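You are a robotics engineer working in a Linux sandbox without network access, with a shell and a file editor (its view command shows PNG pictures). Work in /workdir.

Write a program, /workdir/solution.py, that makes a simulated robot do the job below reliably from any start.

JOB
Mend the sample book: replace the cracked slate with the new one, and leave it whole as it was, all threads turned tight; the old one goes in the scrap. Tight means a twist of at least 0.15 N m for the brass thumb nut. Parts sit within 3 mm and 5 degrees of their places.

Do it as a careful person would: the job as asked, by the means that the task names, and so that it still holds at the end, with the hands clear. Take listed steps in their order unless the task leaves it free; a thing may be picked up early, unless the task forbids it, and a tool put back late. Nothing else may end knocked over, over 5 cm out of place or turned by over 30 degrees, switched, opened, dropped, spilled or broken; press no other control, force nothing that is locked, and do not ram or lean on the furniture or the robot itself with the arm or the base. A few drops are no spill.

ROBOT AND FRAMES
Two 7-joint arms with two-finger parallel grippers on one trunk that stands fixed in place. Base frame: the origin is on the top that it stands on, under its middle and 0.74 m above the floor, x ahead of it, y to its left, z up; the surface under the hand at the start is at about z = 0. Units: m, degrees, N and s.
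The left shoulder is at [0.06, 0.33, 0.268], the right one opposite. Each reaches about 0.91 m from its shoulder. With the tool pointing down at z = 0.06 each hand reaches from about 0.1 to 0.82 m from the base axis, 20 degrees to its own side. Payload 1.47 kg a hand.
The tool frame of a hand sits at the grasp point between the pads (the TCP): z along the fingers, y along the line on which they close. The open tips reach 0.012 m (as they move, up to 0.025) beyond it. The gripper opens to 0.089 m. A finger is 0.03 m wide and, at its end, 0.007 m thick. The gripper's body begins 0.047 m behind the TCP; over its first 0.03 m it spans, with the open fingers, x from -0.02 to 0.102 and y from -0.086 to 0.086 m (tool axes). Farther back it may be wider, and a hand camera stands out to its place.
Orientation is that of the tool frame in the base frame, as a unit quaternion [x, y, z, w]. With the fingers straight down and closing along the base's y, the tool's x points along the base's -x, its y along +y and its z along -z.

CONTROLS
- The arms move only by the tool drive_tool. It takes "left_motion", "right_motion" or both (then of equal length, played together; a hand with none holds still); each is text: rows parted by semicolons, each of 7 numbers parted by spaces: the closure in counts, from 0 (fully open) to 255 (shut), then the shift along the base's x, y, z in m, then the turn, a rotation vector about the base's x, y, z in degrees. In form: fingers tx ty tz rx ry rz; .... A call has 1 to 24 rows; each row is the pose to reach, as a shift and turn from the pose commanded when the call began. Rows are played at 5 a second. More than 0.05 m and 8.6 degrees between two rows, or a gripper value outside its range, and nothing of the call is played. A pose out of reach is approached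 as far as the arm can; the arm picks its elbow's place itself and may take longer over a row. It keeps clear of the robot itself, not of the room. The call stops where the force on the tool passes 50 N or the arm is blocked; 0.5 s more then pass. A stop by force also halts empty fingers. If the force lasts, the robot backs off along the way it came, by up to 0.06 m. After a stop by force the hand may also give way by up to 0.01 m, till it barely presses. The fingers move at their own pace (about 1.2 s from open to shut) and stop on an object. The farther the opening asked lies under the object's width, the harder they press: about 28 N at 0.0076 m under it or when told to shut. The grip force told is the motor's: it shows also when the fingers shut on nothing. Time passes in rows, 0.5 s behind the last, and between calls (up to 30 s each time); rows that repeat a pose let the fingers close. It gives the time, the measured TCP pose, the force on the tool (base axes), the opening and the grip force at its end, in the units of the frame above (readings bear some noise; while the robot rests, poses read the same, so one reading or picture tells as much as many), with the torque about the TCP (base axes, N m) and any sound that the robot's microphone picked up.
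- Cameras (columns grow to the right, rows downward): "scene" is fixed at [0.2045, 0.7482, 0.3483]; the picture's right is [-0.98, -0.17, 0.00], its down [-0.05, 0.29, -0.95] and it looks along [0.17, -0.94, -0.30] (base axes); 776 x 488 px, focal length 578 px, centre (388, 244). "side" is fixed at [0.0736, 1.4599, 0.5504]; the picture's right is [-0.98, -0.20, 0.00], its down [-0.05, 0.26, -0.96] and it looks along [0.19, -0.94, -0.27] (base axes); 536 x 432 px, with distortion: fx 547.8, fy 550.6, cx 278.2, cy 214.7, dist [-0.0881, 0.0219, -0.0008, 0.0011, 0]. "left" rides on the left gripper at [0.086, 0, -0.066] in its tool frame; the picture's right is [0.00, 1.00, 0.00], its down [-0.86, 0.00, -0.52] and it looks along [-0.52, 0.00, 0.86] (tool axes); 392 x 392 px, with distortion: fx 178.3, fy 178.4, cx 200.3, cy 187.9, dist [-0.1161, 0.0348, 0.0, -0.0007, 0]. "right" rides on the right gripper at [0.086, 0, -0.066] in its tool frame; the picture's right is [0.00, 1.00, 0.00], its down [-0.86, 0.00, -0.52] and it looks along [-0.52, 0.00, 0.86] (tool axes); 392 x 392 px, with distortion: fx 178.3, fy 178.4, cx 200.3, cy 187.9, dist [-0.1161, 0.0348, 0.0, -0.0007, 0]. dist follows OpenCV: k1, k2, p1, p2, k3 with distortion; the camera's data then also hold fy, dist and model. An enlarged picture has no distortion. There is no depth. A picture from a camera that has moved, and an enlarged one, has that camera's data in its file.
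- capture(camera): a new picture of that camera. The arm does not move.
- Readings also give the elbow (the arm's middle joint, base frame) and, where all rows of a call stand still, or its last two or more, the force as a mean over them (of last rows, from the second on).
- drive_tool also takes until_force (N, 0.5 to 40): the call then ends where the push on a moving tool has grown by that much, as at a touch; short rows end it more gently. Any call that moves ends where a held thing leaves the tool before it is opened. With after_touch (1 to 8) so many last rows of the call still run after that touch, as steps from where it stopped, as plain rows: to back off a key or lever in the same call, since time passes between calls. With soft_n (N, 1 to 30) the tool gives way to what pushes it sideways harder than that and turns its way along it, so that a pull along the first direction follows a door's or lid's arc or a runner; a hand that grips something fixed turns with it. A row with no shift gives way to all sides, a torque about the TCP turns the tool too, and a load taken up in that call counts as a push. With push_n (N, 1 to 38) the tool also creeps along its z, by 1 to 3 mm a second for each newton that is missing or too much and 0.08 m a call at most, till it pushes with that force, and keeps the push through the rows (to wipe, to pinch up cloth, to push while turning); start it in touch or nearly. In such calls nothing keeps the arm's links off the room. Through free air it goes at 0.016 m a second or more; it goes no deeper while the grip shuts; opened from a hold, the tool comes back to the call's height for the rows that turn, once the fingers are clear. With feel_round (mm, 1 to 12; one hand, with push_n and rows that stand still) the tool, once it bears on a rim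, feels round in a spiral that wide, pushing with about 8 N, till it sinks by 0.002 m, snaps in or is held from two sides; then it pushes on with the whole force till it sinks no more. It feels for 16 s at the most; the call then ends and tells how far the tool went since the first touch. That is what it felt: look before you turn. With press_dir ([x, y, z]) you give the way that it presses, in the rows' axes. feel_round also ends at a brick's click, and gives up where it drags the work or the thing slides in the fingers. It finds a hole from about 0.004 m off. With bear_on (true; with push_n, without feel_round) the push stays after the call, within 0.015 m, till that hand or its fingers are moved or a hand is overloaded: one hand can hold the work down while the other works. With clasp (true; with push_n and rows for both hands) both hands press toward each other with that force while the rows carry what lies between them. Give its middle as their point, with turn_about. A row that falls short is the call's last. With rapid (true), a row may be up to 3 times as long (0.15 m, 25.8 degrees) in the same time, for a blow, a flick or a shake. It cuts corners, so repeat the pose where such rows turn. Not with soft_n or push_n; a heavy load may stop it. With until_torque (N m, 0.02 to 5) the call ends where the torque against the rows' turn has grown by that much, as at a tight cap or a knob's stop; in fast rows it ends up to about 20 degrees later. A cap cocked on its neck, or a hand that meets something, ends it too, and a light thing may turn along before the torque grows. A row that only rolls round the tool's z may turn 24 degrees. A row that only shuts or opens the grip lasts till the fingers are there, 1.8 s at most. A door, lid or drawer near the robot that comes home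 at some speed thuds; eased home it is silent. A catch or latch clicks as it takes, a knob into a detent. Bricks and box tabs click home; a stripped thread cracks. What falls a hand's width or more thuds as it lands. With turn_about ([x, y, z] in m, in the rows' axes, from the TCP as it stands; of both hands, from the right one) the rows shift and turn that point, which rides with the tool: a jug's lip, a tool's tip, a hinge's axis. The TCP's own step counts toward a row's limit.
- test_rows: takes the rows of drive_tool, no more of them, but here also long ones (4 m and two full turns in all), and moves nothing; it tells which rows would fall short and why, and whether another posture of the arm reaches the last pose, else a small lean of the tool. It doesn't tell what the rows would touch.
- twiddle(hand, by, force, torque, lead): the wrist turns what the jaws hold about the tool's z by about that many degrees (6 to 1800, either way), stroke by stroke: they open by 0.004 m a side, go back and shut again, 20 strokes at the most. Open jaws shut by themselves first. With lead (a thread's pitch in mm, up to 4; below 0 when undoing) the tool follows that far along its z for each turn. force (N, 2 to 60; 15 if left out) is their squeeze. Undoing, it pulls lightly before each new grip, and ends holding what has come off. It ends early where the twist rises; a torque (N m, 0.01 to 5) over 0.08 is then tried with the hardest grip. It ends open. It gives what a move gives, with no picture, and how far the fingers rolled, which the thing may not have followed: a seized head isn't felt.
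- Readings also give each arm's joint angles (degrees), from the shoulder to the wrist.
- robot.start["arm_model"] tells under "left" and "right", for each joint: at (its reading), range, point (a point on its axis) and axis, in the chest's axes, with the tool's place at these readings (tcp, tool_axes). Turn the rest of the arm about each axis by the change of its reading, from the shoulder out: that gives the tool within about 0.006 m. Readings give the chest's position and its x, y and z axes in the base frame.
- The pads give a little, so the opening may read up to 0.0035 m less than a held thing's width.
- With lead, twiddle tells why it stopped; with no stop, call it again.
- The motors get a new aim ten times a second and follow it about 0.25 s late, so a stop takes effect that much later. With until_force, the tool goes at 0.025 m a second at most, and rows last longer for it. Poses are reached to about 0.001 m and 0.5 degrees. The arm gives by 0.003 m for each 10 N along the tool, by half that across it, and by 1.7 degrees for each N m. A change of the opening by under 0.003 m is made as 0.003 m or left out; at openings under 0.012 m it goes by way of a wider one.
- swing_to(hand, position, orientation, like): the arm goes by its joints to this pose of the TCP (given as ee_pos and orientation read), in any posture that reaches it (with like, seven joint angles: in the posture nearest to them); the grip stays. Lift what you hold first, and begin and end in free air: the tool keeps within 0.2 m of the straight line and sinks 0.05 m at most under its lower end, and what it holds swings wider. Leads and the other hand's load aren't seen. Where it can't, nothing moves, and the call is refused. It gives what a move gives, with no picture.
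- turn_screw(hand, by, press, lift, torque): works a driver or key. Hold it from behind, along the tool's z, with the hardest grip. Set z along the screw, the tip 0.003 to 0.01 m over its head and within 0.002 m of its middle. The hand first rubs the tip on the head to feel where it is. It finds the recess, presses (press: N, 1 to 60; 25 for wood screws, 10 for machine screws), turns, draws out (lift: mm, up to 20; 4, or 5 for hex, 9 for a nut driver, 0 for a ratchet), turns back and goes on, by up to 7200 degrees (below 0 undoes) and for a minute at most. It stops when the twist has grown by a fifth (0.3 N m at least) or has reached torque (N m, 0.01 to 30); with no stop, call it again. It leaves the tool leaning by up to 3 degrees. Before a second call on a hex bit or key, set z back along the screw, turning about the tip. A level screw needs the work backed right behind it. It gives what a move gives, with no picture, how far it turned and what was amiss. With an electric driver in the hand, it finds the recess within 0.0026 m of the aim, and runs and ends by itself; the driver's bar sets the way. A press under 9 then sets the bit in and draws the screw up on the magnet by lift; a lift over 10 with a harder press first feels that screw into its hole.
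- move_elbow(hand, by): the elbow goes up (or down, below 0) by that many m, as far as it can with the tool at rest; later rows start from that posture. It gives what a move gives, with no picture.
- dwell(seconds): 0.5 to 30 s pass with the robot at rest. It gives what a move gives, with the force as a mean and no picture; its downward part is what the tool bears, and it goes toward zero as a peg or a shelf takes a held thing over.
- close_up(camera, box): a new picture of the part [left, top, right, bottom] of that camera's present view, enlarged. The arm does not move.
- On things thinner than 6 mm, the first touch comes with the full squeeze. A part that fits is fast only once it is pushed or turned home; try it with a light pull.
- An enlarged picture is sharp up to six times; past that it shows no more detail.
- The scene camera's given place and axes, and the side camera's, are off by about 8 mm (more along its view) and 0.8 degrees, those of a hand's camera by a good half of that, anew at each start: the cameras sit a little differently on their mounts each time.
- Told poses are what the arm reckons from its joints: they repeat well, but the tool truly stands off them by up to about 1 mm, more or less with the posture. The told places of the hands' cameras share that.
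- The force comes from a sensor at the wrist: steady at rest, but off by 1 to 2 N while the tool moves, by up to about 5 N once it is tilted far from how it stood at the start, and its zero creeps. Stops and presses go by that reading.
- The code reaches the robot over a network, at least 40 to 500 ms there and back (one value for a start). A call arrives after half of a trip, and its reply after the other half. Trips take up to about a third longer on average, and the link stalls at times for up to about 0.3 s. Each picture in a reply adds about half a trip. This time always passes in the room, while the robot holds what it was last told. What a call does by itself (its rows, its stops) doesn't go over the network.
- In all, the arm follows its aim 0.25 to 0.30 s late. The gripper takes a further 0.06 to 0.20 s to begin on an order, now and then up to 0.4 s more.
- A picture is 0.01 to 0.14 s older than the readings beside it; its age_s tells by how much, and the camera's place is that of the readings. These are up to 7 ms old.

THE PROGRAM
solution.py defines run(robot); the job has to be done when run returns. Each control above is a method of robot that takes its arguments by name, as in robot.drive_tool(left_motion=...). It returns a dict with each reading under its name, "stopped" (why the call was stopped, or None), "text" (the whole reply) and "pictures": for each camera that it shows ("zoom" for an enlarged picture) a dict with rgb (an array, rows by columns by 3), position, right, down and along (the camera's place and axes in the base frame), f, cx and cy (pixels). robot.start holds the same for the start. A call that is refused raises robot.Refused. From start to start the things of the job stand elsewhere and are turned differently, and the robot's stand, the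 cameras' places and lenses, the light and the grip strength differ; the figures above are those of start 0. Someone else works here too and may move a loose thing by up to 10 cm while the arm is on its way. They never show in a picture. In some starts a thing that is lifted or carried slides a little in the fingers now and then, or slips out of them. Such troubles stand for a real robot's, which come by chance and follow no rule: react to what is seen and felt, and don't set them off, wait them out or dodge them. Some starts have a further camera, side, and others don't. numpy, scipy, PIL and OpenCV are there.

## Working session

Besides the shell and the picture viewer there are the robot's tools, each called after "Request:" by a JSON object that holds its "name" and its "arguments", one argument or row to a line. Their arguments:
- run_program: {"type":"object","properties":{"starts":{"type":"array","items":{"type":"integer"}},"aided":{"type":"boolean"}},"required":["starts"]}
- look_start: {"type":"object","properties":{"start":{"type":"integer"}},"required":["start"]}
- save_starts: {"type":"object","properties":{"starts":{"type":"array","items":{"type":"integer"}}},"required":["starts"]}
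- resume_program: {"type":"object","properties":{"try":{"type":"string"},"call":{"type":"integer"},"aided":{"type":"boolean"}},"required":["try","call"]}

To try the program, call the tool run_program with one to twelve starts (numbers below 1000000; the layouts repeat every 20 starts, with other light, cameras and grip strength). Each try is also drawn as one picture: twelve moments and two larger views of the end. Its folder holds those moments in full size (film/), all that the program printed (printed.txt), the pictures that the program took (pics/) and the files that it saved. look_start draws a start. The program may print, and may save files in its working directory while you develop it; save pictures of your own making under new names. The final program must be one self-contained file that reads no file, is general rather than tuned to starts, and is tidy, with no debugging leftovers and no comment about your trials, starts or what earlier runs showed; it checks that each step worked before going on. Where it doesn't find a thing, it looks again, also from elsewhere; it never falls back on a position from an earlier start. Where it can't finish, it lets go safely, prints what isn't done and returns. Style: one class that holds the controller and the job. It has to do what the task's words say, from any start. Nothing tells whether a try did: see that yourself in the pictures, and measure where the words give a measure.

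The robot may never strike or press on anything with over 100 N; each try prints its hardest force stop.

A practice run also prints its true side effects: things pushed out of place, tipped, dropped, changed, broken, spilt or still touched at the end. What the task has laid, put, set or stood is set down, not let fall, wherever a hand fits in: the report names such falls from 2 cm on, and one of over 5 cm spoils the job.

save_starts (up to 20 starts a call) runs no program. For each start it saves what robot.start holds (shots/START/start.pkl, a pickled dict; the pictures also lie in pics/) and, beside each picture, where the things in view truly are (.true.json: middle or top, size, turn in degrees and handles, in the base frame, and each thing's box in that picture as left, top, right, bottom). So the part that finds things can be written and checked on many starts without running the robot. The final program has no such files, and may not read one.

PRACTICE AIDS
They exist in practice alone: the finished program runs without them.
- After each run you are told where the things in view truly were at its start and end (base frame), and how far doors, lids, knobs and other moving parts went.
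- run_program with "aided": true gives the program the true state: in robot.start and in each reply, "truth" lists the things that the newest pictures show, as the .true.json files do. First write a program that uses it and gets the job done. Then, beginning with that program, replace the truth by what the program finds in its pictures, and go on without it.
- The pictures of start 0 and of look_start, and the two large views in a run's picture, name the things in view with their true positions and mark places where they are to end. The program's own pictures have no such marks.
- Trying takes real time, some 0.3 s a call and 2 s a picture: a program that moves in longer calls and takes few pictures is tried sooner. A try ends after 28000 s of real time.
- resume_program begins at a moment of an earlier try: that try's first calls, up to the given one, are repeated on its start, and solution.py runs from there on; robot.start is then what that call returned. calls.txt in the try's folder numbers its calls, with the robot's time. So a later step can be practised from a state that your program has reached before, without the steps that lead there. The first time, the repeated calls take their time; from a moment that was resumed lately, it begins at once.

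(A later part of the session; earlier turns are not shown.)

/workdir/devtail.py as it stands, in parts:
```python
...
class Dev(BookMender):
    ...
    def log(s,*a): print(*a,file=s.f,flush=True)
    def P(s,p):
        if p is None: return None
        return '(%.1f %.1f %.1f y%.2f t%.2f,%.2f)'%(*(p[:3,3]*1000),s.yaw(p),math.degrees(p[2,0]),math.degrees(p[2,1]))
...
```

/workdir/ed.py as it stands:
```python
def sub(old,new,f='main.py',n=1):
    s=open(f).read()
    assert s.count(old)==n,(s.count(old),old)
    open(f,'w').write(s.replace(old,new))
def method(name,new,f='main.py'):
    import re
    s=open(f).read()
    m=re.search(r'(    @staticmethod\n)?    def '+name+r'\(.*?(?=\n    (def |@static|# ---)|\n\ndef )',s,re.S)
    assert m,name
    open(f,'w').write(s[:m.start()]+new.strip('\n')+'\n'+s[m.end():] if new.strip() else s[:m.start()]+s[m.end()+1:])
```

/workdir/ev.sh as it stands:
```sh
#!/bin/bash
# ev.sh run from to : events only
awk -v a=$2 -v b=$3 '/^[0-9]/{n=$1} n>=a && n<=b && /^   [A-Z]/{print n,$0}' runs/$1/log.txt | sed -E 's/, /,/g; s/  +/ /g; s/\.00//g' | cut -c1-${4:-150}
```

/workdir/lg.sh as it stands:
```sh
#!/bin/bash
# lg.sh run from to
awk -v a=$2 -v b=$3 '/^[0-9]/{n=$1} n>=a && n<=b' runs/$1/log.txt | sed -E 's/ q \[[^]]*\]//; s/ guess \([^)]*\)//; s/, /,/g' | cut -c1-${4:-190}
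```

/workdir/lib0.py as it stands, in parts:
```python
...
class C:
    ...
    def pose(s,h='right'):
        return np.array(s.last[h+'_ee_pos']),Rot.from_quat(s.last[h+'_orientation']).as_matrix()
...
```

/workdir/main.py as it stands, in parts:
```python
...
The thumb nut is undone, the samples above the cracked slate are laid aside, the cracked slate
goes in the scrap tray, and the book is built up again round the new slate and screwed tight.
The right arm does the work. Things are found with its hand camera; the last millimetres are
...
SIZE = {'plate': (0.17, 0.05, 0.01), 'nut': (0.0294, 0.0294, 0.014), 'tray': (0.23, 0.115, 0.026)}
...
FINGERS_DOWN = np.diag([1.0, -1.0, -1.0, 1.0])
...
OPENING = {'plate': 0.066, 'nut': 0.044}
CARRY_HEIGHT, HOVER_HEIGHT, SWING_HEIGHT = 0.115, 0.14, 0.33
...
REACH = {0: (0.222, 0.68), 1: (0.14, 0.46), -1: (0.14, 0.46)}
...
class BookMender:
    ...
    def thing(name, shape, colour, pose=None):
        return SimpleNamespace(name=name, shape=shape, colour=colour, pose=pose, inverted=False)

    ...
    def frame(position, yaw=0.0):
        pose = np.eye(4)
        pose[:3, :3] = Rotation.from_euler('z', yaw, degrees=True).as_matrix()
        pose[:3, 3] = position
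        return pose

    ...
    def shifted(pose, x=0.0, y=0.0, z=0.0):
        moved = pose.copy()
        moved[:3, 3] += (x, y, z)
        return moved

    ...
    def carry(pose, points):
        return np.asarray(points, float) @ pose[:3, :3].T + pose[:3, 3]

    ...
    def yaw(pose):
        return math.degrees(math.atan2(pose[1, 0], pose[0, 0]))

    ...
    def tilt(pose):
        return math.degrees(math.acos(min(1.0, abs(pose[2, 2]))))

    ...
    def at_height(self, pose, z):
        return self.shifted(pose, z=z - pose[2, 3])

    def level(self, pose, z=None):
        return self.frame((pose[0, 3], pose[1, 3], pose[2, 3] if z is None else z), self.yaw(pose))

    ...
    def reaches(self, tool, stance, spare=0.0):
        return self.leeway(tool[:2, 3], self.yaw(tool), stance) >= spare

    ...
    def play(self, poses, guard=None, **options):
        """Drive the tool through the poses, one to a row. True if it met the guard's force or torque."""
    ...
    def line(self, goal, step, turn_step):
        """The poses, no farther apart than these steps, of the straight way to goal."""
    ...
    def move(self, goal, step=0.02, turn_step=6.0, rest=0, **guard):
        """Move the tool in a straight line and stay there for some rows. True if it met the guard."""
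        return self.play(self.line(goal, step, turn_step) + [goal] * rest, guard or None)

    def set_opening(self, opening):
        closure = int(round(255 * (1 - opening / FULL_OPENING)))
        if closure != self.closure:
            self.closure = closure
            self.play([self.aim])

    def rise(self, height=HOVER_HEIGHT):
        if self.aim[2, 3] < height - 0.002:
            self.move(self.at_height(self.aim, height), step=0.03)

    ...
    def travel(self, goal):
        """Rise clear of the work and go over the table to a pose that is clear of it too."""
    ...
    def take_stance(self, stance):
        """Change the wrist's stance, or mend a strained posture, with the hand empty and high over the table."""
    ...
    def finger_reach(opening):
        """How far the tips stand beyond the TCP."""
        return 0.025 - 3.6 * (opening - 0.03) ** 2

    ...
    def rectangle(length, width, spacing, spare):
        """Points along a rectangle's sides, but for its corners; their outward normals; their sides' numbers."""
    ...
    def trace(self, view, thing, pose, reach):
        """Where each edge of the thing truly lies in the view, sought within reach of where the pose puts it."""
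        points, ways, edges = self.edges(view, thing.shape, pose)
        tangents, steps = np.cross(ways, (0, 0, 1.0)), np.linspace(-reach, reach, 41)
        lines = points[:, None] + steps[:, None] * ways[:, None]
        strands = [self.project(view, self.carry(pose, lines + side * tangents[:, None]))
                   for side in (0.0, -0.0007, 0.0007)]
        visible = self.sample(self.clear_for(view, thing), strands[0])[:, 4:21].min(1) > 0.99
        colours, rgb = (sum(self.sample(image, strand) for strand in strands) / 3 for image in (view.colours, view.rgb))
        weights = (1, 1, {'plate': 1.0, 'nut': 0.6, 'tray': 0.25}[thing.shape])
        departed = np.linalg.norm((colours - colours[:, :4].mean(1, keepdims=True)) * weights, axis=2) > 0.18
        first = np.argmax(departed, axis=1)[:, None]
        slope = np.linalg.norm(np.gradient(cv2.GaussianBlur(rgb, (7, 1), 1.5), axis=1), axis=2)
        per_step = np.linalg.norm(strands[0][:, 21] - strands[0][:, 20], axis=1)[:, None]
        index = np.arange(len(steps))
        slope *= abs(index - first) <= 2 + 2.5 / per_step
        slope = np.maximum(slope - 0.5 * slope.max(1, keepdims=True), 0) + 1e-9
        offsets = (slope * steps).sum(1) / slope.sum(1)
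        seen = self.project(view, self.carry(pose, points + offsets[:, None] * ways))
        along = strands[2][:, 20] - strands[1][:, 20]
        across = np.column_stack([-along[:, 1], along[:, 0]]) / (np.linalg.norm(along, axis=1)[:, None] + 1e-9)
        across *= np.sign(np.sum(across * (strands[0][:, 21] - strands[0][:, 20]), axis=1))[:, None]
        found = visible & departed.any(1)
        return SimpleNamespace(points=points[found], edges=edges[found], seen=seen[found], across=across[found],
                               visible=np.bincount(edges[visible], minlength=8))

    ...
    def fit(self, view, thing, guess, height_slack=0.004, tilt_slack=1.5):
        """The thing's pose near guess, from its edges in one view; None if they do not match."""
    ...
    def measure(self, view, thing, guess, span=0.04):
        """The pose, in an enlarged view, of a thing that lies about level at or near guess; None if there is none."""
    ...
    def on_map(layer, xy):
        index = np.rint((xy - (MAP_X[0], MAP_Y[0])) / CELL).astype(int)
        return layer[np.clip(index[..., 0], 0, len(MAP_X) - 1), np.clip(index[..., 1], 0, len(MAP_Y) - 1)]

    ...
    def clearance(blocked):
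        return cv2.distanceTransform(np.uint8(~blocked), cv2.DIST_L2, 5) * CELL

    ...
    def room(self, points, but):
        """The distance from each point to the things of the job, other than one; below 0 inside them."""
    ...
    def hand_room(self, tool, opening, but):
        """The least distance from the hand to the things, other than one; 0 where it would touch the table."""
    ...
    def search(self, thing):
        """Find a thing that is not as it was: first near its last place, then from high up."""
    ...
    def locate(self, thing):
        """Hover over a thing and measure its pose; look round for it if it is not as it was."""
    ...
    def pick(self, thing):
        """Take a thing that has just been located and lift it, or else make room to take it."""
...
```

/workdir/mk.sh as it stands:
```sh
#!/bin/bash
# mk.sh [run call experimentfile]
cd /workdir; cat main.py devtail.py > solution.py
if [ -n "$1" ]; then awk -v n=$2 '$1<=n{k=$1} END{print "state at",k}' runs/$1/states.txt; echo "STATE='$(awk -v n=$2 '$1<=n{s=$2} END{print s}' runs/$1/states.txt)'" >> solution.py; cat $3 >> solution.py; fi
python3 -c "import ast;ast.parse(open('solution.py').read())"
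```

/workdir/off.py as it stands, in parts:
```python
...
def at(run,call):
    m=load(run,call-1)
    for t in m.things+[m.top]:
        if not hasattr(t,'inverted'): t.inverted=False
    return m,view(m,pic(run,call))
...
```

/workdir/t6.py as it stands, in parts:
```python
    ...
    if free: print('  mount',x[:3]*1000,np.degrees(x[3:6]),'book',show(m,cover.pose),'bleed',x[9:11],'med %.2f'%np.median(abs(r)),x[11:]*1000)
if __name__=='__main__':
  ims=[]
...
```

View /workdir/v/a.png

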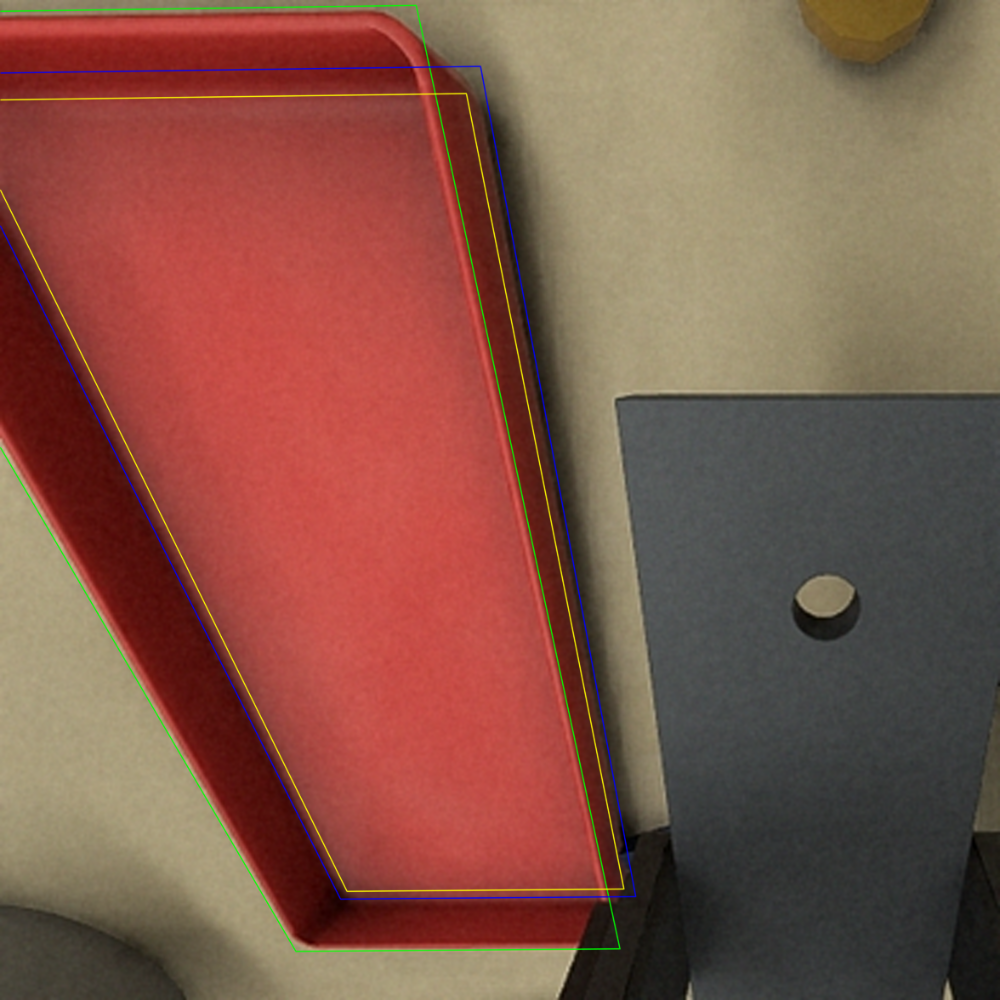

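```bash
cd /workdir && cat > t2.py <<'E'
from off import *
import re,sys
from multiprocessing import Pool
def cases():
    out=[]
    for f in sorted(glob.glob('runs/02[24]_start*/log.txt')+glob.glob('runs/031_start*/log.txt')):
        run=f.split('/')[1]; L=open(f).read().split('\n')
        for i,l in enumerate(L):
            if 'PIC locate_past_load<scrap_plate' in l:
                t=re.search(r'truth \[([^\]]*)\] (\S+)',L[i+1])
                if t: out.append((run,int(l.split()[0]),[float(x) for x in t.group(1).split(',')],float(t.group(2))))
    return out
def one(c):
    run,n,tc,ty=c
    try: m,v=at(run,n)
    except Exception as e: return run,n,'ERR',e
    p=m.measure(v,m.tray,m.tray.pose)
    if p is not None: p=m.fit(v,m.tray,m.level(p,0.026),height_slack=0.0005,tilt_slack=0.2)
    return run,n,None if p is None else (np.round((p[:2,3]-tc[:2])*1e3,1).tolist(),round((m.yaw(p)-ty+90)%180-90,1))
if __name__=='__main__':
    with Pool(4) as P:
        R=P.map(one,cases())
    print(sum(r[2] is None for r in R),'of',len(R),'failed')
    print(' '.join('%s:%s'%(r[0].replace('_start','/'),r[2]) for r in R))
E
nproc; python3 t2.py | head -1; sed -i "s/'nut': 0.6, 'tray': 0.25}/'nut': 0.6, 'tray': 0.0}/" main.py; python3 t2.py
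```

```text
2
23 of 66 failed
0 of 66 failed
022/0:([-1.8, -1.1], 0.5) 022/1:([-1.2, -0.1], 0.5) 022/10:([0.5, -1.3], -1.0) 022/12:([-1.8, -0.1], -0.0) 022/14:([-2.3, -2.6], -0.2) 022/15:([1.2, -1.6], -0.1) 022/2:([0.6, 0.2], -0.0) 022/3:([2.2, 0.2], -0.6) 022/4:([-0.9, 1.4], -0.4) 022/6:([0.4, -0.7], -0.1) 022/9:([-0.6, -1.1], -0.2) 022/9:([-0.7, -1.3], -0.2) 022/9:([-0.6, -1.2], -0.2) 022/9:([-0.7, -1.1], -0.2) 022/9:([-0.7, -1.0], -0.2) 022/9:([-0.7, -1.1], -0.2) 022/9:([-0.7, -1.2], -0.2) 022/9:([-0.7, -1.1], -0.2) 022/9:([-0.7, -1.2], -0.2) 022/9:([-0.7, -1.0], -0.3) 022/9:([-0.7, -1.1], -0.2) 022/9:([-0.7, -1.1], -0.2) 022/9:([-0.7, -1.2], -0.2) 022/9:([-0.7, -1.2], -0.2) 022/9:([-0.7, -1.3], -0.2) 022/9:([-0.7, -1.2], -0.2) 022/9:([-0.7, -1.1], -0.2) 022/9:([-0.7, -1.2], -0.2) 022/9:([-0.7, -1.2], -0.2) 022/9:([-0.7, -1.1], -0.2) 024/11:([1.3, 0.6], -0.2) 024/13:([-2.0, 0.6], -0.2) 024/16:([-2.8, 1.8], 0.4) 024/17:([0.4, 0.8], -0.6) 024/19:([1.0, 0.3], -1.0) 024/5:([-1.5, -0.8], -0.3) 024/8:([0.6, 1.2], 0.3) 024/9:([-0.2, -1.5], 0.0) 031/20:([-2.6, -0.4], 0.4) 031/21:([-1.3, 0.1], 0.3) 031/21:([-1.3, 0.1], 0.3) 031/21:([-1.0, -0.3], 0.2) 031/21:([-0.7, 0.7], 0.4) 031/21:([-0.7, 0.7], 0.2) 031/21:([-0.2, 1.2], 0.4) 031/21:([-0.3, 0.9], 0.4) 031/21:([-0.4, 0.7], 0.3) 031/21:([-1.0, 0.2], 0.2) 031/21:([-0.3, 0.7], 0.3) 031/21:([-0.5, 0.8], 0.4) 031/21:([-0.8, 0.6], 0.2) 031/21:([-0.4, 1.0], 0.4) 031/21:([-0.1, 1.0], 0.4) 031/21:([-0.9, -0.3], 0.3) 031/21:([-1.3, -0.3], 0.2) 031/21:([-0.8, 0.3], 0.3) 031/21:([-0.4, 0.8], 0.4) 031/21:([-1.0, 0.3], 0.2) 031/21:([-1.1, 0.1], 0.2) 031/21:([-0.4, 0.8], 0.4) 031/21:([-1.1, 0.5], 0.2) 031/21:([-0.5, 1.0], 0.4) 031/21:([-0.3, 1.1], 0.4) 031/22:([-0.4, 0.0], 0.5) 031/23:([1.6, -0.6], -0.7) 031/24:ERR
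```

```bash
cd /workdir && cat > t3.py <<'E'
from off import *
import re,sys
from multiprocessing import Pool
def cases():
    out=[]
    for f in sorted(glob.glob('runs/02[24]_start*/log.txt')+glob.glob('runs/031_start*/log.txt')):
        run=f.split('/')[1]; L=open(f).read().split('\n'); k=0
        for i,l in enumerate(L):
            if ' PIC ' in l and 'locate_past' not in l and 'scrap tray' in L[i+1] and 'fit' in L[i+1]:
                t=re.search(r'guess \((\S+) (\S+) (\S+) y(\S+) .*truth \[([^\]]*)\] (\S+)',L[i+1])
                if t and k<3: k+=1; out.append((run,int(l.split()[0]),[float(x) for x in t.groups()[:4]],[float(x) for x in t.group(5).split(',')],float(t.group(6)),'None' not in L[i+1]))
    return out
def one(c):
    run,n,g,tc,ty,ok=c
    try: m,v=at(run,n)
    except Exception as e: return run,n,'ERR',ok
    p=m.measure(v,m.tray,m.frame(np.array(g[:3])/1e3,g[3]))
    return run,n,None if p is None else (np.round((p[:2,3]-tc[:2])*1e3).astype(int).tolist(),round((m.yaw(p)-ty+90)%180-90)),ok
if __name__=='__main__':
    with Pool(2) as P:
        R=P.map(one,cases())
    print(sum(r[2] is None for r in R),'of',len(R),'failed; before',sum(not r[3] for r in R))
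    print(' '.join('%s:%s'%(r[0].replace('_start','/'),r[2]) for r in R).replace(', ',','))
E
python3 t3.py; ./ev.sh 031_start27 190 330 170 | head -30
```

```text
0 of 75 failed; before 2
022/0:([-1,1],0) 022/0:([0,-1],1) 022/0:([0,0],0) 022/1:([-1,3],1) 022/1:([0,0],0) 022/1:([0,0],0) 022/10:([-4,3],-1) 022/10:([0,0],0) 022/10:([0,0],0) 022/12:([1,2],-1) 022/12:([1,-1],0) 022/12:([-1,-1],0) 022/14:([2,-11],-1) 022/14:([0,-2],0) 022/14:([0,-2],0) 022/15:([-3,-2],1) 022/15:([1,-1],0) 022/15:([0,-1],0) 022/18:([-7,-2],1) 022/2:([-3,4],1) 022/2:([0,0],1) 022/2:([0,0],1) 022/3:([-3,9],0) 022/3:([1,1],0) 022/3:([1,1],0) 022/4:([-3,-4],0) 022/4:([-1,1],0) 022/4:([-1,1],0) 022/6:([-2,-4],1) 022/6:([0,1],1) 022/6:([0,1],0) 022/9:([-3,-1],0) 024/11:([3,6],-1) 024/11:([0,1],0) 024/11:([0,1],0) 024/13:([-1,0],0) 024/13:([-1,0],-1) 024/16:([-4,5],0) 024/16:([-1,2],0) 024/16:([-1,2],0) 024/17:([-1,10],-1) 024/17:([0,1],0) 024/17:([-1,2],0) 024/18:([-7,-2],1) 024/19:([4,9],-1) 024/19:([1,1],0) 024/19:([0,1],-1) 024/5:([6,1],0) 024/5:([1,-1],0) 024/5:([0,0],0) 024/7:([2,2],0) 024/8:([-1,8],0) 024/8:([-2,-1],0) 024/8:([-2,0],0) 024/9:([-3,-1],0) 024/9:([-1,-1],1) 024/9:([-1,-1],1) 031/20:([8,4],0) 031/20:([0,0],0) 031/20:([-1,0],0) 031/21:([-2,-5],0) 031/21:([2,0],0) 031/21:([0,1],0) 031/22:([-3,2],1) 031/22:([1,-2],0) 031/22:([0,0],0) 031/23:([-5,2],0) 031/23:([1,0],0) 031/23:([0,0],0) 031/24:([-5,-3],1) 031/24:([0,-1],0) 031/24:ERR 031/26:([-1,2],1) 031/27:([3,7],0) 031/38:([2,-1],0)
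193 DROP cracked slate lift [ 7. 11.]
194 RECOVER None
202 NOTE cracked slate (265.3 -27.6 18.0 y-85.77 t-0,0) moved 49.3 truth [0.264,-0.028,0.015] -86.0 24
202 GRIP cracked slate None
202 DRAG cracked slate (265.3 -27.6 18.0 y-85.77 t-0,0)
221 SILHOUETTE cracked slate (264.7 -28.3 17.5 y94.13 t0.15,32.42) 34 truth [0.264,-0.028,0.015] -86.0 24
221 REFINED (263.9 -27.3 15.9 y-85.84 t-0,-22.70) 23 inverted False
221 NOTE cracked slate (265.8 -27.2 20.5 y-85.84 t-0,-22.70) moved 29.8 truth [0.264,-0.028,0.015] -86.0 24
221 GRIP cracked slate None
221 DRAG cracked slate (265.8 -27.2 20.5 y-85.84 t-0,-22.70)
241 SILHOUETTE cracked slate (264.9 -28.0 17.5 y94.15 t0.15,32.22) 34 truth [0.264,-0.028,0.015] -86.0 24
241 REFINED (264.0 -27.4 16.0 y-85.97 t-0.52,-22.40) 23 inverted False
241 NOTE cracked slate (266.0 -27.3 20.6 y-85.97 t-0.52,-22.40) moved 29.9 truth [0.264,-0.028,0.015] -86.0 24
241 GRIP cracked slate None
241 DRAG cracked slate (266.0 -27.3 20.6 y-85.97 t-0.52,-22.40)
261 SILHOUETTE cracked slate (265.0 -27.9 17.7 y94.22 t-0.06,32.86) 35 truth [0.264,-0.028,0.015] -86.0 24
261 REFINED (264.1 -27.4 16.3 y-85.92 t-0.33,-22.43) 23 inverted False
261 NOTE cracked slate (266.0 -27.3 20.9 y-85.92 t-0.33,-22.43) moved 29.9 truth [0.264,-0.028,0.015] -86.0 24
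261 GRIP cracked slate None
261 DRAG cracked slate (266.0 -27.3 20.9 y-85.92 t-0.33,-22.43)
281 SILHOUETTE cracked slate (264.9 -27.5 17.5 y94.28 t-0.04,32.44) 34 truth [0.264,-0.028,0.015] -86.0 24
281 REFINED (264.2 -27.3 15.9 y-86 t-0.35,-21.91) 22 inverted False
281 NOTE cracked slate (266.1 -27.2 20.5 y-86 t-0.35,-21.91) moved 30.0 truth [0.264,-0.028,0.015] -86.0 24
281 GRIP cracked slate None
281 DRAG cracked slate (266.1 -27.2 20.5 y-86 t-0.35,-21.91)
301 SILHOUETTE cracked slate (265.1 -27.9 17.5 y94.15 t0.09,32.23) 34 truth [0.264,-0.028,0.015] -86.0 24
301 REFINED (264.3 -27.2 16.1 y-85.94 t-0.22,-22.19) 23 inverted False
301 NOTE cracked slate (266.2 -27.1 20.7 y-85.94 t-0.22,-22.19) moved 29.9 truth [0.264,-0.028,0.015] -86.0 24
301 GRIP cracked slate None
301 DRAG cracked slate (266.2 -27.1 20.7 y-85.94 t-0.22,-22.19)
```

```bash
cd /workdir && for s in 38 24; do echo == $s; cat runs/031_start$s/printed.txt | uniq -c | cut -c1-200 | head -24; done; ./ev.sh 031_start38 0 260 170 | tail -12
```

```text
== 38
      1 DROP cover lift 179
      1 Trying again: the cover left the fingers
     39 Trying again: the cover is out of reach
      1 Stopped: a step failed 40 times
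      1 Not done: the book is not opened; the cracked slate is not in the scrap; the new slate is not in the book; the book is not closed; the nut is not tight
      1 calls 458 time 932.5
== 24
      1 Trying again: the thumb nut left the fingers
      1 DROP cover lift 132
      1 Trying again: the cover left the fingers
      1 Trying again: the fingers missed the cover
      1 Trying again: the fingers met something on the way to the cover
      1 Trying again: the arm stopped in row 18 (right hand): the arm was blocked (arm near the robot's body); the commanded pose is now the measured one
      3 Trying again: the fingers met something on the way to the cover
      1 Trying again: the arm stopped in row 1 (right hand): the held thing left the tool; the commanded pose is now the measured one
      1 Trying again: the arm fell short of its aim
      2 Trying again: the arm stopped in row 1 (right hand): the held thing left the tool; the commanded pose is now the measured one
      1 DROP sample lift 340
      1 Trying again: the sample left the fingers
      2 Trying again: the fingers met something on the way to the sample
      1 DROP cracked slate lift 410
      1 Trying again: the cracked slate left the fingers
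      1 Trying again: the new slate left the fingers
      1 DROP new slate post 480
      1 Trying again: the new slate left the fingers
      1 Stopped: a step failed 40 times
      1 Not done: the new slate is not in the book; the book is not closed; the nut is not tight
      1 calls 1353 time 3187.3
248 SILHOUETTE cover (160.0 -319.9 40.9 y-79.96 t0.53,19.19) 20 truth [0.161,-0.32,0.031] -81.0 134
248 REFINED (160.0 -319.9 40.9 y-79.96 t0.53,19.19) 20 inverted True
248 NOTE cover (158.4 -320.2 45.6 y-79.96 t0.53,19.19) moved 1.5 truth [0.161,-0.32,0.031] -81.0 134
248 GRIP cover None
248 DRAG cover (158.4 -320.2 45.6 y-79.96 t0.53,19.19)
248 RECOVER None
255 SILHOUETTE cover (156.0 -320.4 36.0 y-80.46 t-0.10,19.45) 20 truth [0.161,-0.32,0.031] -81.0 134
255 REFINED (156.0 -320.4 36.0 y-80.46 t-0.10,19.45) 20 inverted True
255 NOTE cover (154.3 -320.7 40.7 y-80.46 t-0.10,19.45) moved 4.1 truth [0.161,-0.32,0.031] -81.0 134
255 GRIP cover None
255 DRAG cover (154.3 -320.7 40.7 y-80.46 t-0.10,19.45)
255 RECOVER None
```

```bash
cd /workdir && ./ev.sh 031_start24 130 340 140 | grep -v -E "SILH|REFINED|SPOT" | head -50; grep -n -E "blocked|left the tool|out of reach" runs/031_start24/log.txt | sed -E 's/, /,/g' | cut -c1-250 | head
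```

```text
132 DROP cover lift [-6. 14.]
133 RECOVER None
145 NOTE cover (133.4 -172.6 19.2 y-93.18 t0.13,20.23) moved 54.8 truth [0.134,-0.172,0.014] -93.0 21
145 GRIP cover None
145 DRAG cover (133.4 -172.6 19.2 y-93.18 t0.13,20.23)
157 NOTE cover (122.2 -158.8 10.0 y-92.69 t-0,0) moved 12.4 truth [0.122,-0.158,05] -93.0 0
157 GRIP cover None
157 DRAG cover (122.2 -158.8 10.0 y-92.69 t-0,0)
166 NOTE cover (115.0 -184.4 10.0 y-92.60 t-0,0) moved 3.4 truth [0.115,-0.184,05] -93.0 0
166 GRIP cover (1,'(0.0 0.0 17.5 y180 t0,0)',0.057)
171 RECOVER None
174 NOTE cover (122.8 -183.7 10.0 y-92.81 t-0,0) moved 7.7 truth [0.122,-0.183,05] -93.0 0
174 GRIP cover None
174 DRAG cover (122.8 -183.7 10.0 y-92.81 t-0,0)
189 NOTE cover (115.6 -153.8 10.0 y-92.70 t-0,0) moved 1.1 truth [0.115,-0.153,05] -93.0 0
189 GRIP cover (1,'(0.0 0.0 14.5 y180 t0,0)',0.057)
192 RECOVER None
194 NOTE cover (115.6 -154.1 10.0 y-92.70 t-0,0) moved 0.3 truth [0.115,-0.153,05] -93.0 0
194 GRIP cover None
194 DRAG cover (115.6 -154.1 10.0 y-92.70 t-0,0)
198 RECOVER None
210 NOTE cover (129.3 -176.4 10.0 y-93.09 t-0,0) moved 26.2 truth [0.129,-0.176,05] -93.0 0
210 GRIP cover None
210 DRAG cover (129.3 -176.4 10.0 y-93.09 t-0,0)
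221 NOTE cover (114.8 -150.0 10.0 y-92.89 t-0,0) moved 0.6 truth [0.114,-0.149,05] -93.0 0
221 GRIP cover (1,'(0.0 0.0 14.5 y180 t0,0)',0.057)
224 RECOVER None
226 NOTE cover (114.7 -150.1 10.0 y-92.92 t-0,0) moved 0.1 truth [0.114,-0.149,05] -93.0 0
226 GRIP cover (1,'(0.0 0.0 14.5 y180 t0,0)',0.057)
228 RECOVER None
230 NOTE cover (114.6 -150.1 10.0 y-92.90 t-0,0) moved 0.0 truth [0.114,-0.149,05] -93.0 0
230 GRIP cover None
230 DRAG cover (114.6 -150.1 10.0 y-92.90 t-0,0)
238 NOTE cover (114.6 -175.2 10.0 y-92.96 t-0,0) moved 4.8 truth [0.114,-0.175,05] -93.0 0
238 GRIP cover (1,'(0.0 0.0 14.5 y180 t0,0)',0.057)
242 RECOVER None
245 NOTE cover (114.6 -175.6 10.0 y-92.97 t-0,0) moved 0.3 truth [0.114,-0.175,05] -93.0 0
245 GRIP cover None
245 DRAG cover (114.6 -175.6 10.0 y-92.97 t-0,0)
260 NOTE cover (122.2 -147.3 10.0 y-92.85 t-0,0) moved 0.7 truth [0.122,-0.147,05] -93.0 0
260 GRIP cover None
260 DRAG cover (122.2 -147.3 10.0 y-92.85 t-0,0)
269 NOTE cover (117.0 -170.8 10.0 y-92.85 t-0,0) moved 6.1 truth [0.116,-0.17,05] -93.0 0
269 GRIP cover None
269 DRAG cover (117.0 -170.8 10.0 y-92.85 t-0,0)
278 NOTE cover (117.6 -139.5 10.0 y-92.56 t-0,0) moved 1.4 truth [0.117,-0.139,05] -93.0 0
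278 GRIP cover (1,'(-15.0 0.0 17.5 y180 t0,0)',0.057)
283 RECOVER None
287 NOTE cover (121.4 -138.6 10.0 y-92.83 t-0,0) moved 3.8 truth [0.121,-0.138,05] -93.0 0
287 GRIP cover None
117:106 196s travel<carry_over (173.7 -7.0 117.1 y121.85 t0.24,-0.27) F [-0.2,0.3,-0.4] M [-0.04,-0.02,0.0] w0.0 q [71,-14,-1,152,0,42,-52] {'stopped': 'stopped in row 6 (right hand): the held thing left the tool; the commanded pose is now the measur
263:198 415s drag_free<drag_free (116.5 -177.3 34.4 y87.25 t-0.01,-0.49) F [-0.1,-0.1,0.2] M [-0.05,0.0,0.0] w0.0 q [-1,-11,60,162,-157,-25,130] {'stopped': "stopped in row 18 (right hand): the arm was blocked (arm near the robot's body); the command
389:283 612s set_opening<close_on (120.6 -123.0 34.3 y87.08 t0.00,0.00) F [1.4,-0.5,14.0] M [-0.02,-0.08,0.0] w0.0 q [-34,-16,96,153,-145,-30,124] {'stopped': 'stopped in row 1 (right hand): the held thing left the tool; the commanded pose is now the
414:300 641s lower_open_hand<pick (112.9 -167.0 32.3 y87.08 t-0.33,-0.32) F [-0.3,0.3,-0.5] M [-0.04,-0.06,0.0] w56.8 q [-10,-10,72,160,-156,-25,132] {'right hand out of reach,approached as far as the arm can': "row 4 (row 4: the arm would meet the r
427:309 665s set_opening<close_on (116.6 -118.9 34.5 y87.08 t0.00,0.00) F [0.1,-1.0,12.2] M [-0.06,-0.06,-0.01] w0.0 q [-30,-32,88,157,-123,-40,101] {'stopped': 'stopped in row 1 (right hand): the held thing left the tool; the commanded pose is now t
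452:326 698s set_opening<close_on (113.9 -193.0 34.4 y83.68 t-0.08,0.09) F [-1.5,-0.1,12.2] M [-0.04,-0.07,0.01] w0.0 q [15,-11,45,165,-161,-24,138] {'stopped': 'stopped in row 1 (right hand): the held thing left the tool; the commanded pose is now t
665:465 961s rise<lift (345.6 -287.8 40.1 y69.64 t0.03,0.16) F [-0.9,-0.1,-0.6] M [-0.01,-0.15,0.0] w13.1 q [-120,-24,117,138,-143,-36,78] {'stopped': 'stopped in row 1 (right hand): the held thing left the tool; the commanded pose is now the measure
```

```bash
cd /workdir && cat ed.py && cat > e.py <<'E'
from ed import *
method('drag_free','''
    def drag_free(self, thing):
        """Slide a thing that leaves the fingers no room away from its neighbours, by pressing on its top.

        A plate that leans sideways is pressed on its upper edge, lest the fingertips slide down its face.
        """
        length, width, depth = SIZE[thing.shape]
        outline = self.carry(thing.pose, self.rectangle(length, width, 0.01, 0.0)[0]) * (1, 1, 0) + (0, 0, depth / 2)
        unknown = self.clearance(~self.free)
        uphill = np.sign(thing.pose[2, 1]) * (abs(thing.pose[2, 1]) > 0.17)
        crest = self.frame(self.carry(thing.pose, (0, uphill * width / 2, 0)), self.yaw(thing.pose))

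        def freedom(shift):
            paths = outline + np.linspace(0.25, 1, 4)[:, None, None] * shift
            return np.minimum(self.room(paths, thing), self.on_map(unknown, paths[..., :2])).min(1).sum()

        def touch_at(turn):
            inset = 0.002 + 0.008 * abs(math.sin(math.radians(turn)))
            return crest @ self.frame((0, -uphill * inset, self.finger_reach(0.0)), turn) @ FINGERS_DOWN

        shifts = [0.036 * self.frame((0, 0, 0), yaw)[:3, 0] for yaw in range(0, 360, 15)]
        options = [(freedom(shift) + 3 * min(self.hand_room(touch, 0.0, thing), 0.004) - 0.002 * abs(stance),
                    stance, touch, shift)
                   for shift in sorted(shifts, key=freedom)[-6:] for touch in map(touch_at, range(0, 360, 30))
                   for stance in REACH if self.reaches(touch, stance) and self.reaches(self.shifted(touch, *shift), stance)]
        if not options:
            raise RuntimeError('the %s is out of reach' % thing.name)
        _, stance, touch, shift = max(options, key=lambda option: option[0])
        self.take_stance(stance)
        self.travel(self.at_height(touch, HOVER_HEIGHT))
        self.set_opening(0.0)
        self.move(self.shifted(touch, z=0.025))
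        self.move(self.shifted(touch, z=-0.012), step=0.002, until_force=2.0)
        self.play([self.aim] * 8, push_n=7.0)
        self.play(self.line(self.shifted(self.aim, *shift), 0.0016, 6.0), push_n=7.0)
        thing.pose = self.level(self.shifted(thing.pose, *shift), depth)
        self.rise()
        self.set_opening(OPENING[thing.shape])
        self.misses = 0
''')
E
python3 e.py && cat > x1.py <<'E'
def experiment(d):
    t=[t for t in d.things if 'slate' in t.name and d.tilt(t.pose)>10][0]
    d.drag_free(t); d.locate(t); d.pick(t)
    if d.held is None: d.locate(t); d.pick(t)
    print('held',d.held and d.held.name)
E
for s in 20 22 24 26; do echo $s; ./ev.sh 031_start$s 0 2000 | grep -A0 "DRAG.*slate" | head -2; done; ./mk.sh 031_start23 272 x1.py
```

```text
def sub(old,new,f='main.py',n=1):
    s=open(f).read()
    assert s.count(old)==n,(s.count(old),old)
    open(f,'w').write(s.replace(old,new))
def method(name,new,f='main.py'):
    import re
    s=open(f).read()
    m=re.search(r'(    @staticmethod\n)?    def '+name+r'\(.*?(?=\n    (def |@static|# ---)|\n\ndef )',s,re.S)
    assert m,name
    open(f,'w').write(s[:m.start()]+new.strip('\n')+'\n'+s[m.end():] if new.strip() else s[:m.start()]+s[m.end()+1:])
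20
391 DRAG new slate (358.9 -92.2 18.1 y-132.35 t0.70,6.58)
--
22
356 DRAG new slate (295.7 -245.0 24.6 y-160.84 t0.13,-43.50)
--
24
419 DRAG cracked slate (265.8 -148.4 10.0 y-91.93 t-0,0)
--
26
236 DRAG cracked slate (348.3 -204.4 20.9 y-38.19 t0.16,-26.77)
--
state at 272
```

```bash
cd /workdir && cat > e.py <<'E'
from ed import *
sub('''        self.move(self.shifted(touch, z=-0.012), step=0.002, until_force=2.0)
        self.play([self.aim] * 8, push_n=7.0)
        self.play(self.line(self.shifted(self.aim, *shift), 0.0016, 6.0), push_n=7.0)
        thing.pose = self.level(self.shifted(thing.pose, *shift), depth)
''','''        if self.move(self.at_height(touch, self.finger_reach(0.0) + 0.002), step=0.0025, until_force=3.0):
            self.play([self.aim] * 8, push_n=7.0)
            self.play(self.line(self.shifted(self.aim, *shift), 0.0016, 6.0), push_n=7.0)
            thing.pose = self.level(self.shifted(thing.pose, *shift), depth)
''')
E
python3 e.py; ./mk.sh 031_start23 272 x1.py
```

```text
state at 272
```

Request:
{"name": "resume_program", "arguments": {
  "try": "031_start23",
  "call": 272,
  "aided": true
}}

```text
start 23: the program ran to its end; ended at 489 s after 14 calls; force stops 0; side effects: book base is still touched; picture: runs/032_start23/film.png
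truly, at the start (base frame, m): sample book back middle [0.285, -0.27, 0.039], turned -111.0 degrees; cork sample middle [0.285, -0.27, 0.021], turned -111.0 degrees; brick sample middle [0.285, -0.27, 0.031], turned -111.0 degrees; new slate middle [0.313, -0.499, 0.005], turned 2.0 degrees; oak sample middle [0.285, -0.27, 0.051], turned -111.0 degrees; sample book cover middle [0.285, -0.27, 0.061], turned -111.0 degrees; brass thumb nut middle [0.306, -0.214, 0.073], turned -111.0 degrees; cracked slate middle [0.285, -0.27, 0.041], turned -111.0 degrees; scrap top [0.368, 0.114, 0.004], turned -109.0 degrees; sample book leaflet middle [0.608, -0.083, 0.133], turned -99.0 degrees; scrap tray middle [0.368, 0.114, 0.013], turned -109.0 degrees
truly, at the end (base frame, m): sample book back middle [0.286, -0.27, 0.039], turned -111.0 degrees; cork sample middle [0.285, -0.27, 0.021], turned -111.0 degrees; brick sample middle [0.285, -0.27, 0.031], turned -111.0 degrees; new slate middle [0.367, -0.287, 0.005], turned -111.0 degrees; oak sample middle [0.461, -0.412, 0.005], turned -90.0 degrees; sample book cover middle [0.178, -0.11, 0.005], turned -110.0 degrees; brass thumb nut middle [0.352, -0.081, 0.007], turned -27.0 degrees; cracked slate middle [0.37, 0.113, 0.009], turned -109.0 degrees; scrap top [0.368, 0.114, 0.004], turned -109.0 degrees; sample book leaflet middle [0.608, -0.083, 0.133], turned -99.0 degrees; scrap tray middle [0.368, 0.114, 0.013], turned -109.0 degrees
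Traceback (most recent call last):
  File "solution.py", line 1591, in run
    try: experiment(d) if STATE else d.run()
         ~~~~~~~~~~^^^
  File "solution.py", line 1597, in experiment
    d.drag_free(t); d.locate(t); d.pick(t)
                                 ~~~~~~^^^
  File "solution.py", line 1077, in pick
    self.lower_open_hand(*choice, thing)
    ~~~~~~~~~~~~~~~~~~~~^^^^^^^^^^^^^^^^
  File "solution.py", line 1042, in lower_open_hand
    raise RuntimeError('the fingers met something on the way to the %s' % thing.name)
RuntimeError: the fingers met something on the way to the new slate
calls 286 time 489.1
```

```bash
cd /workdir && ./lg.sh 032_start23 272 290 170
```

```text
273 462s travel<drag_free (325.8 -274.7 140.0 y-21.09 t-0.09,0.13) F [-0.4,0.4,0.5] M [-0.06,-0.07,0.01] w88.4 
274 464s set_opening<drag_free (325.9 -274.7 140.0 y-21.09 t-0.09,0.13) F [-0.5,0.2,0.4] M [-0.03,-0.05,0.01] w0.0 
275 465s drag_free<drag_free (325.3 -274.8 80.7 y-21.09 t-0.20,0.15) F [-0.2,0.4,0.5] M [-0.05,-0.04,0.0] w0.0 
276 468s drag_free<drag_free (325.9 -274.1 53.9 y-21.09 t-0.09,0.13) F [0.0,0.1,0.8] M [-0.06,-0.1,0.01] w0.0 {'stopped': "stopped in row 13 (right hand): the force on th
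277 470s drag_free<drag_free (327.3 -274.4 52.3 y-21.09 t0.00,0.00) F [-0.2,0.2,6.3] M [-0.03,-0.03,0.01] w0.0 
278 476s drag_free<drag_free (361.4 -283.3 34.2 y-21.20 t-0.09,0.13) F [-2.2,0.4,7.2] M [-0.11,0.0,-0.04] w0.0 
279 477s rise<drag_free (360.1 -283.9 138.3 y-21.09 t-0.02,-0.11) F [-0.4,0.4,0.3] M [-0.05,-0.07,0.0] w0.0 
280 479s set_opening<drag_free (360.2 -283.8 138.2 y-21.09 t0.00,0.00) F [-0.3,0.4,0.2] M [-0.05,-0.04,-0.01] w66.8 
281 483s travel<locate (370.1 -289.2 138.2 y69.48 t0.16,-0.03) F [-0.2,0.5,0.1] M [-0.06,-0.03,0.01] w66.8 
282 PIC locate<experiment
   fit 1 new slate (366.5 -286.1 9.2 y-111.30 t0.23,-0.39) truth [0.367,-0.287,0.005] -111.0 0
   NOTE new slate (366.5 -286.1 10.0 y-111.30 t-0.00,0.00) moved 5.2 truth [0.367,-0.287,0.005] -111.0 0
   GRIP new slate (0,'(0.0 0.0 14.5 y180.00 t0.00,0.00)',0.057)
283 484s travel<lower_open_hand (364.9 -286.4 138.0 y68.90 t0.16,-0.03) F [-0.5,0.4,0.2] M [-0.06,-0.07,0.0] w66.8 
284 486s set_opening<lower_open_hand (364.9 -286.4 138.0 y68.90 t0.16,-0.03) F [-0.3,0.5,0.2] M [-0.07,-0.05,0.01] w56.8 
285 487s lower_open_hand<pick (365.3 -286.4 48.0 y68.90 t0.16,-0.03) F [-0.4,0.3,0.2] M [-0.04,-0.06,0.0] w56.8 
286 489s lower_open_hand<pick (365.9 -286.8 29.7 y68.90 t0.22,-0.12) F [-0.5,0.4,1.4] M [-0.06,-0.06,0.01] w56.8 {'stopped': "stopped in row 5 (right hand): the force on 
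```

```bash
cd /workdir && ls runs/032_start23 runs/032_start23/film; grep "^286" runs/032_start23/log.txt
```

```text
runs/032_start23:
calls.txt
film
film.png
fit001.jpg
log.txt
pics
printed.txt
solution.py
states.txt

runs/032_start23/film:
00_0s.png
01_25s.png
02_47s.png
03_77s.png
04_98s.png
05_126s.png
06_158s.png
07_197s.png
08_249s.png
09_327s.png
10_407s.png
11_489s.png
286 489s lower_open_hand<pick (365.9 -286.8 29.7 y68.90 t0.22,-0.12) F [-0.5, 0.4, 1.4] M [-0.06, -0.06, 0.01] w56.8 q [88, -57, -90, 155, -74, 60, -10] {'stopped': "stopped in row 5 (right hand): the force on the tool changed by as much as was asked; the commanded pose now lies on the row's line, as far along as the tool go", 'stopped in row 5 (right hand)': "the force on the tool changed by as much as was asked; the commanded pose now lies on the row's line, as far along as the tool got"}
```

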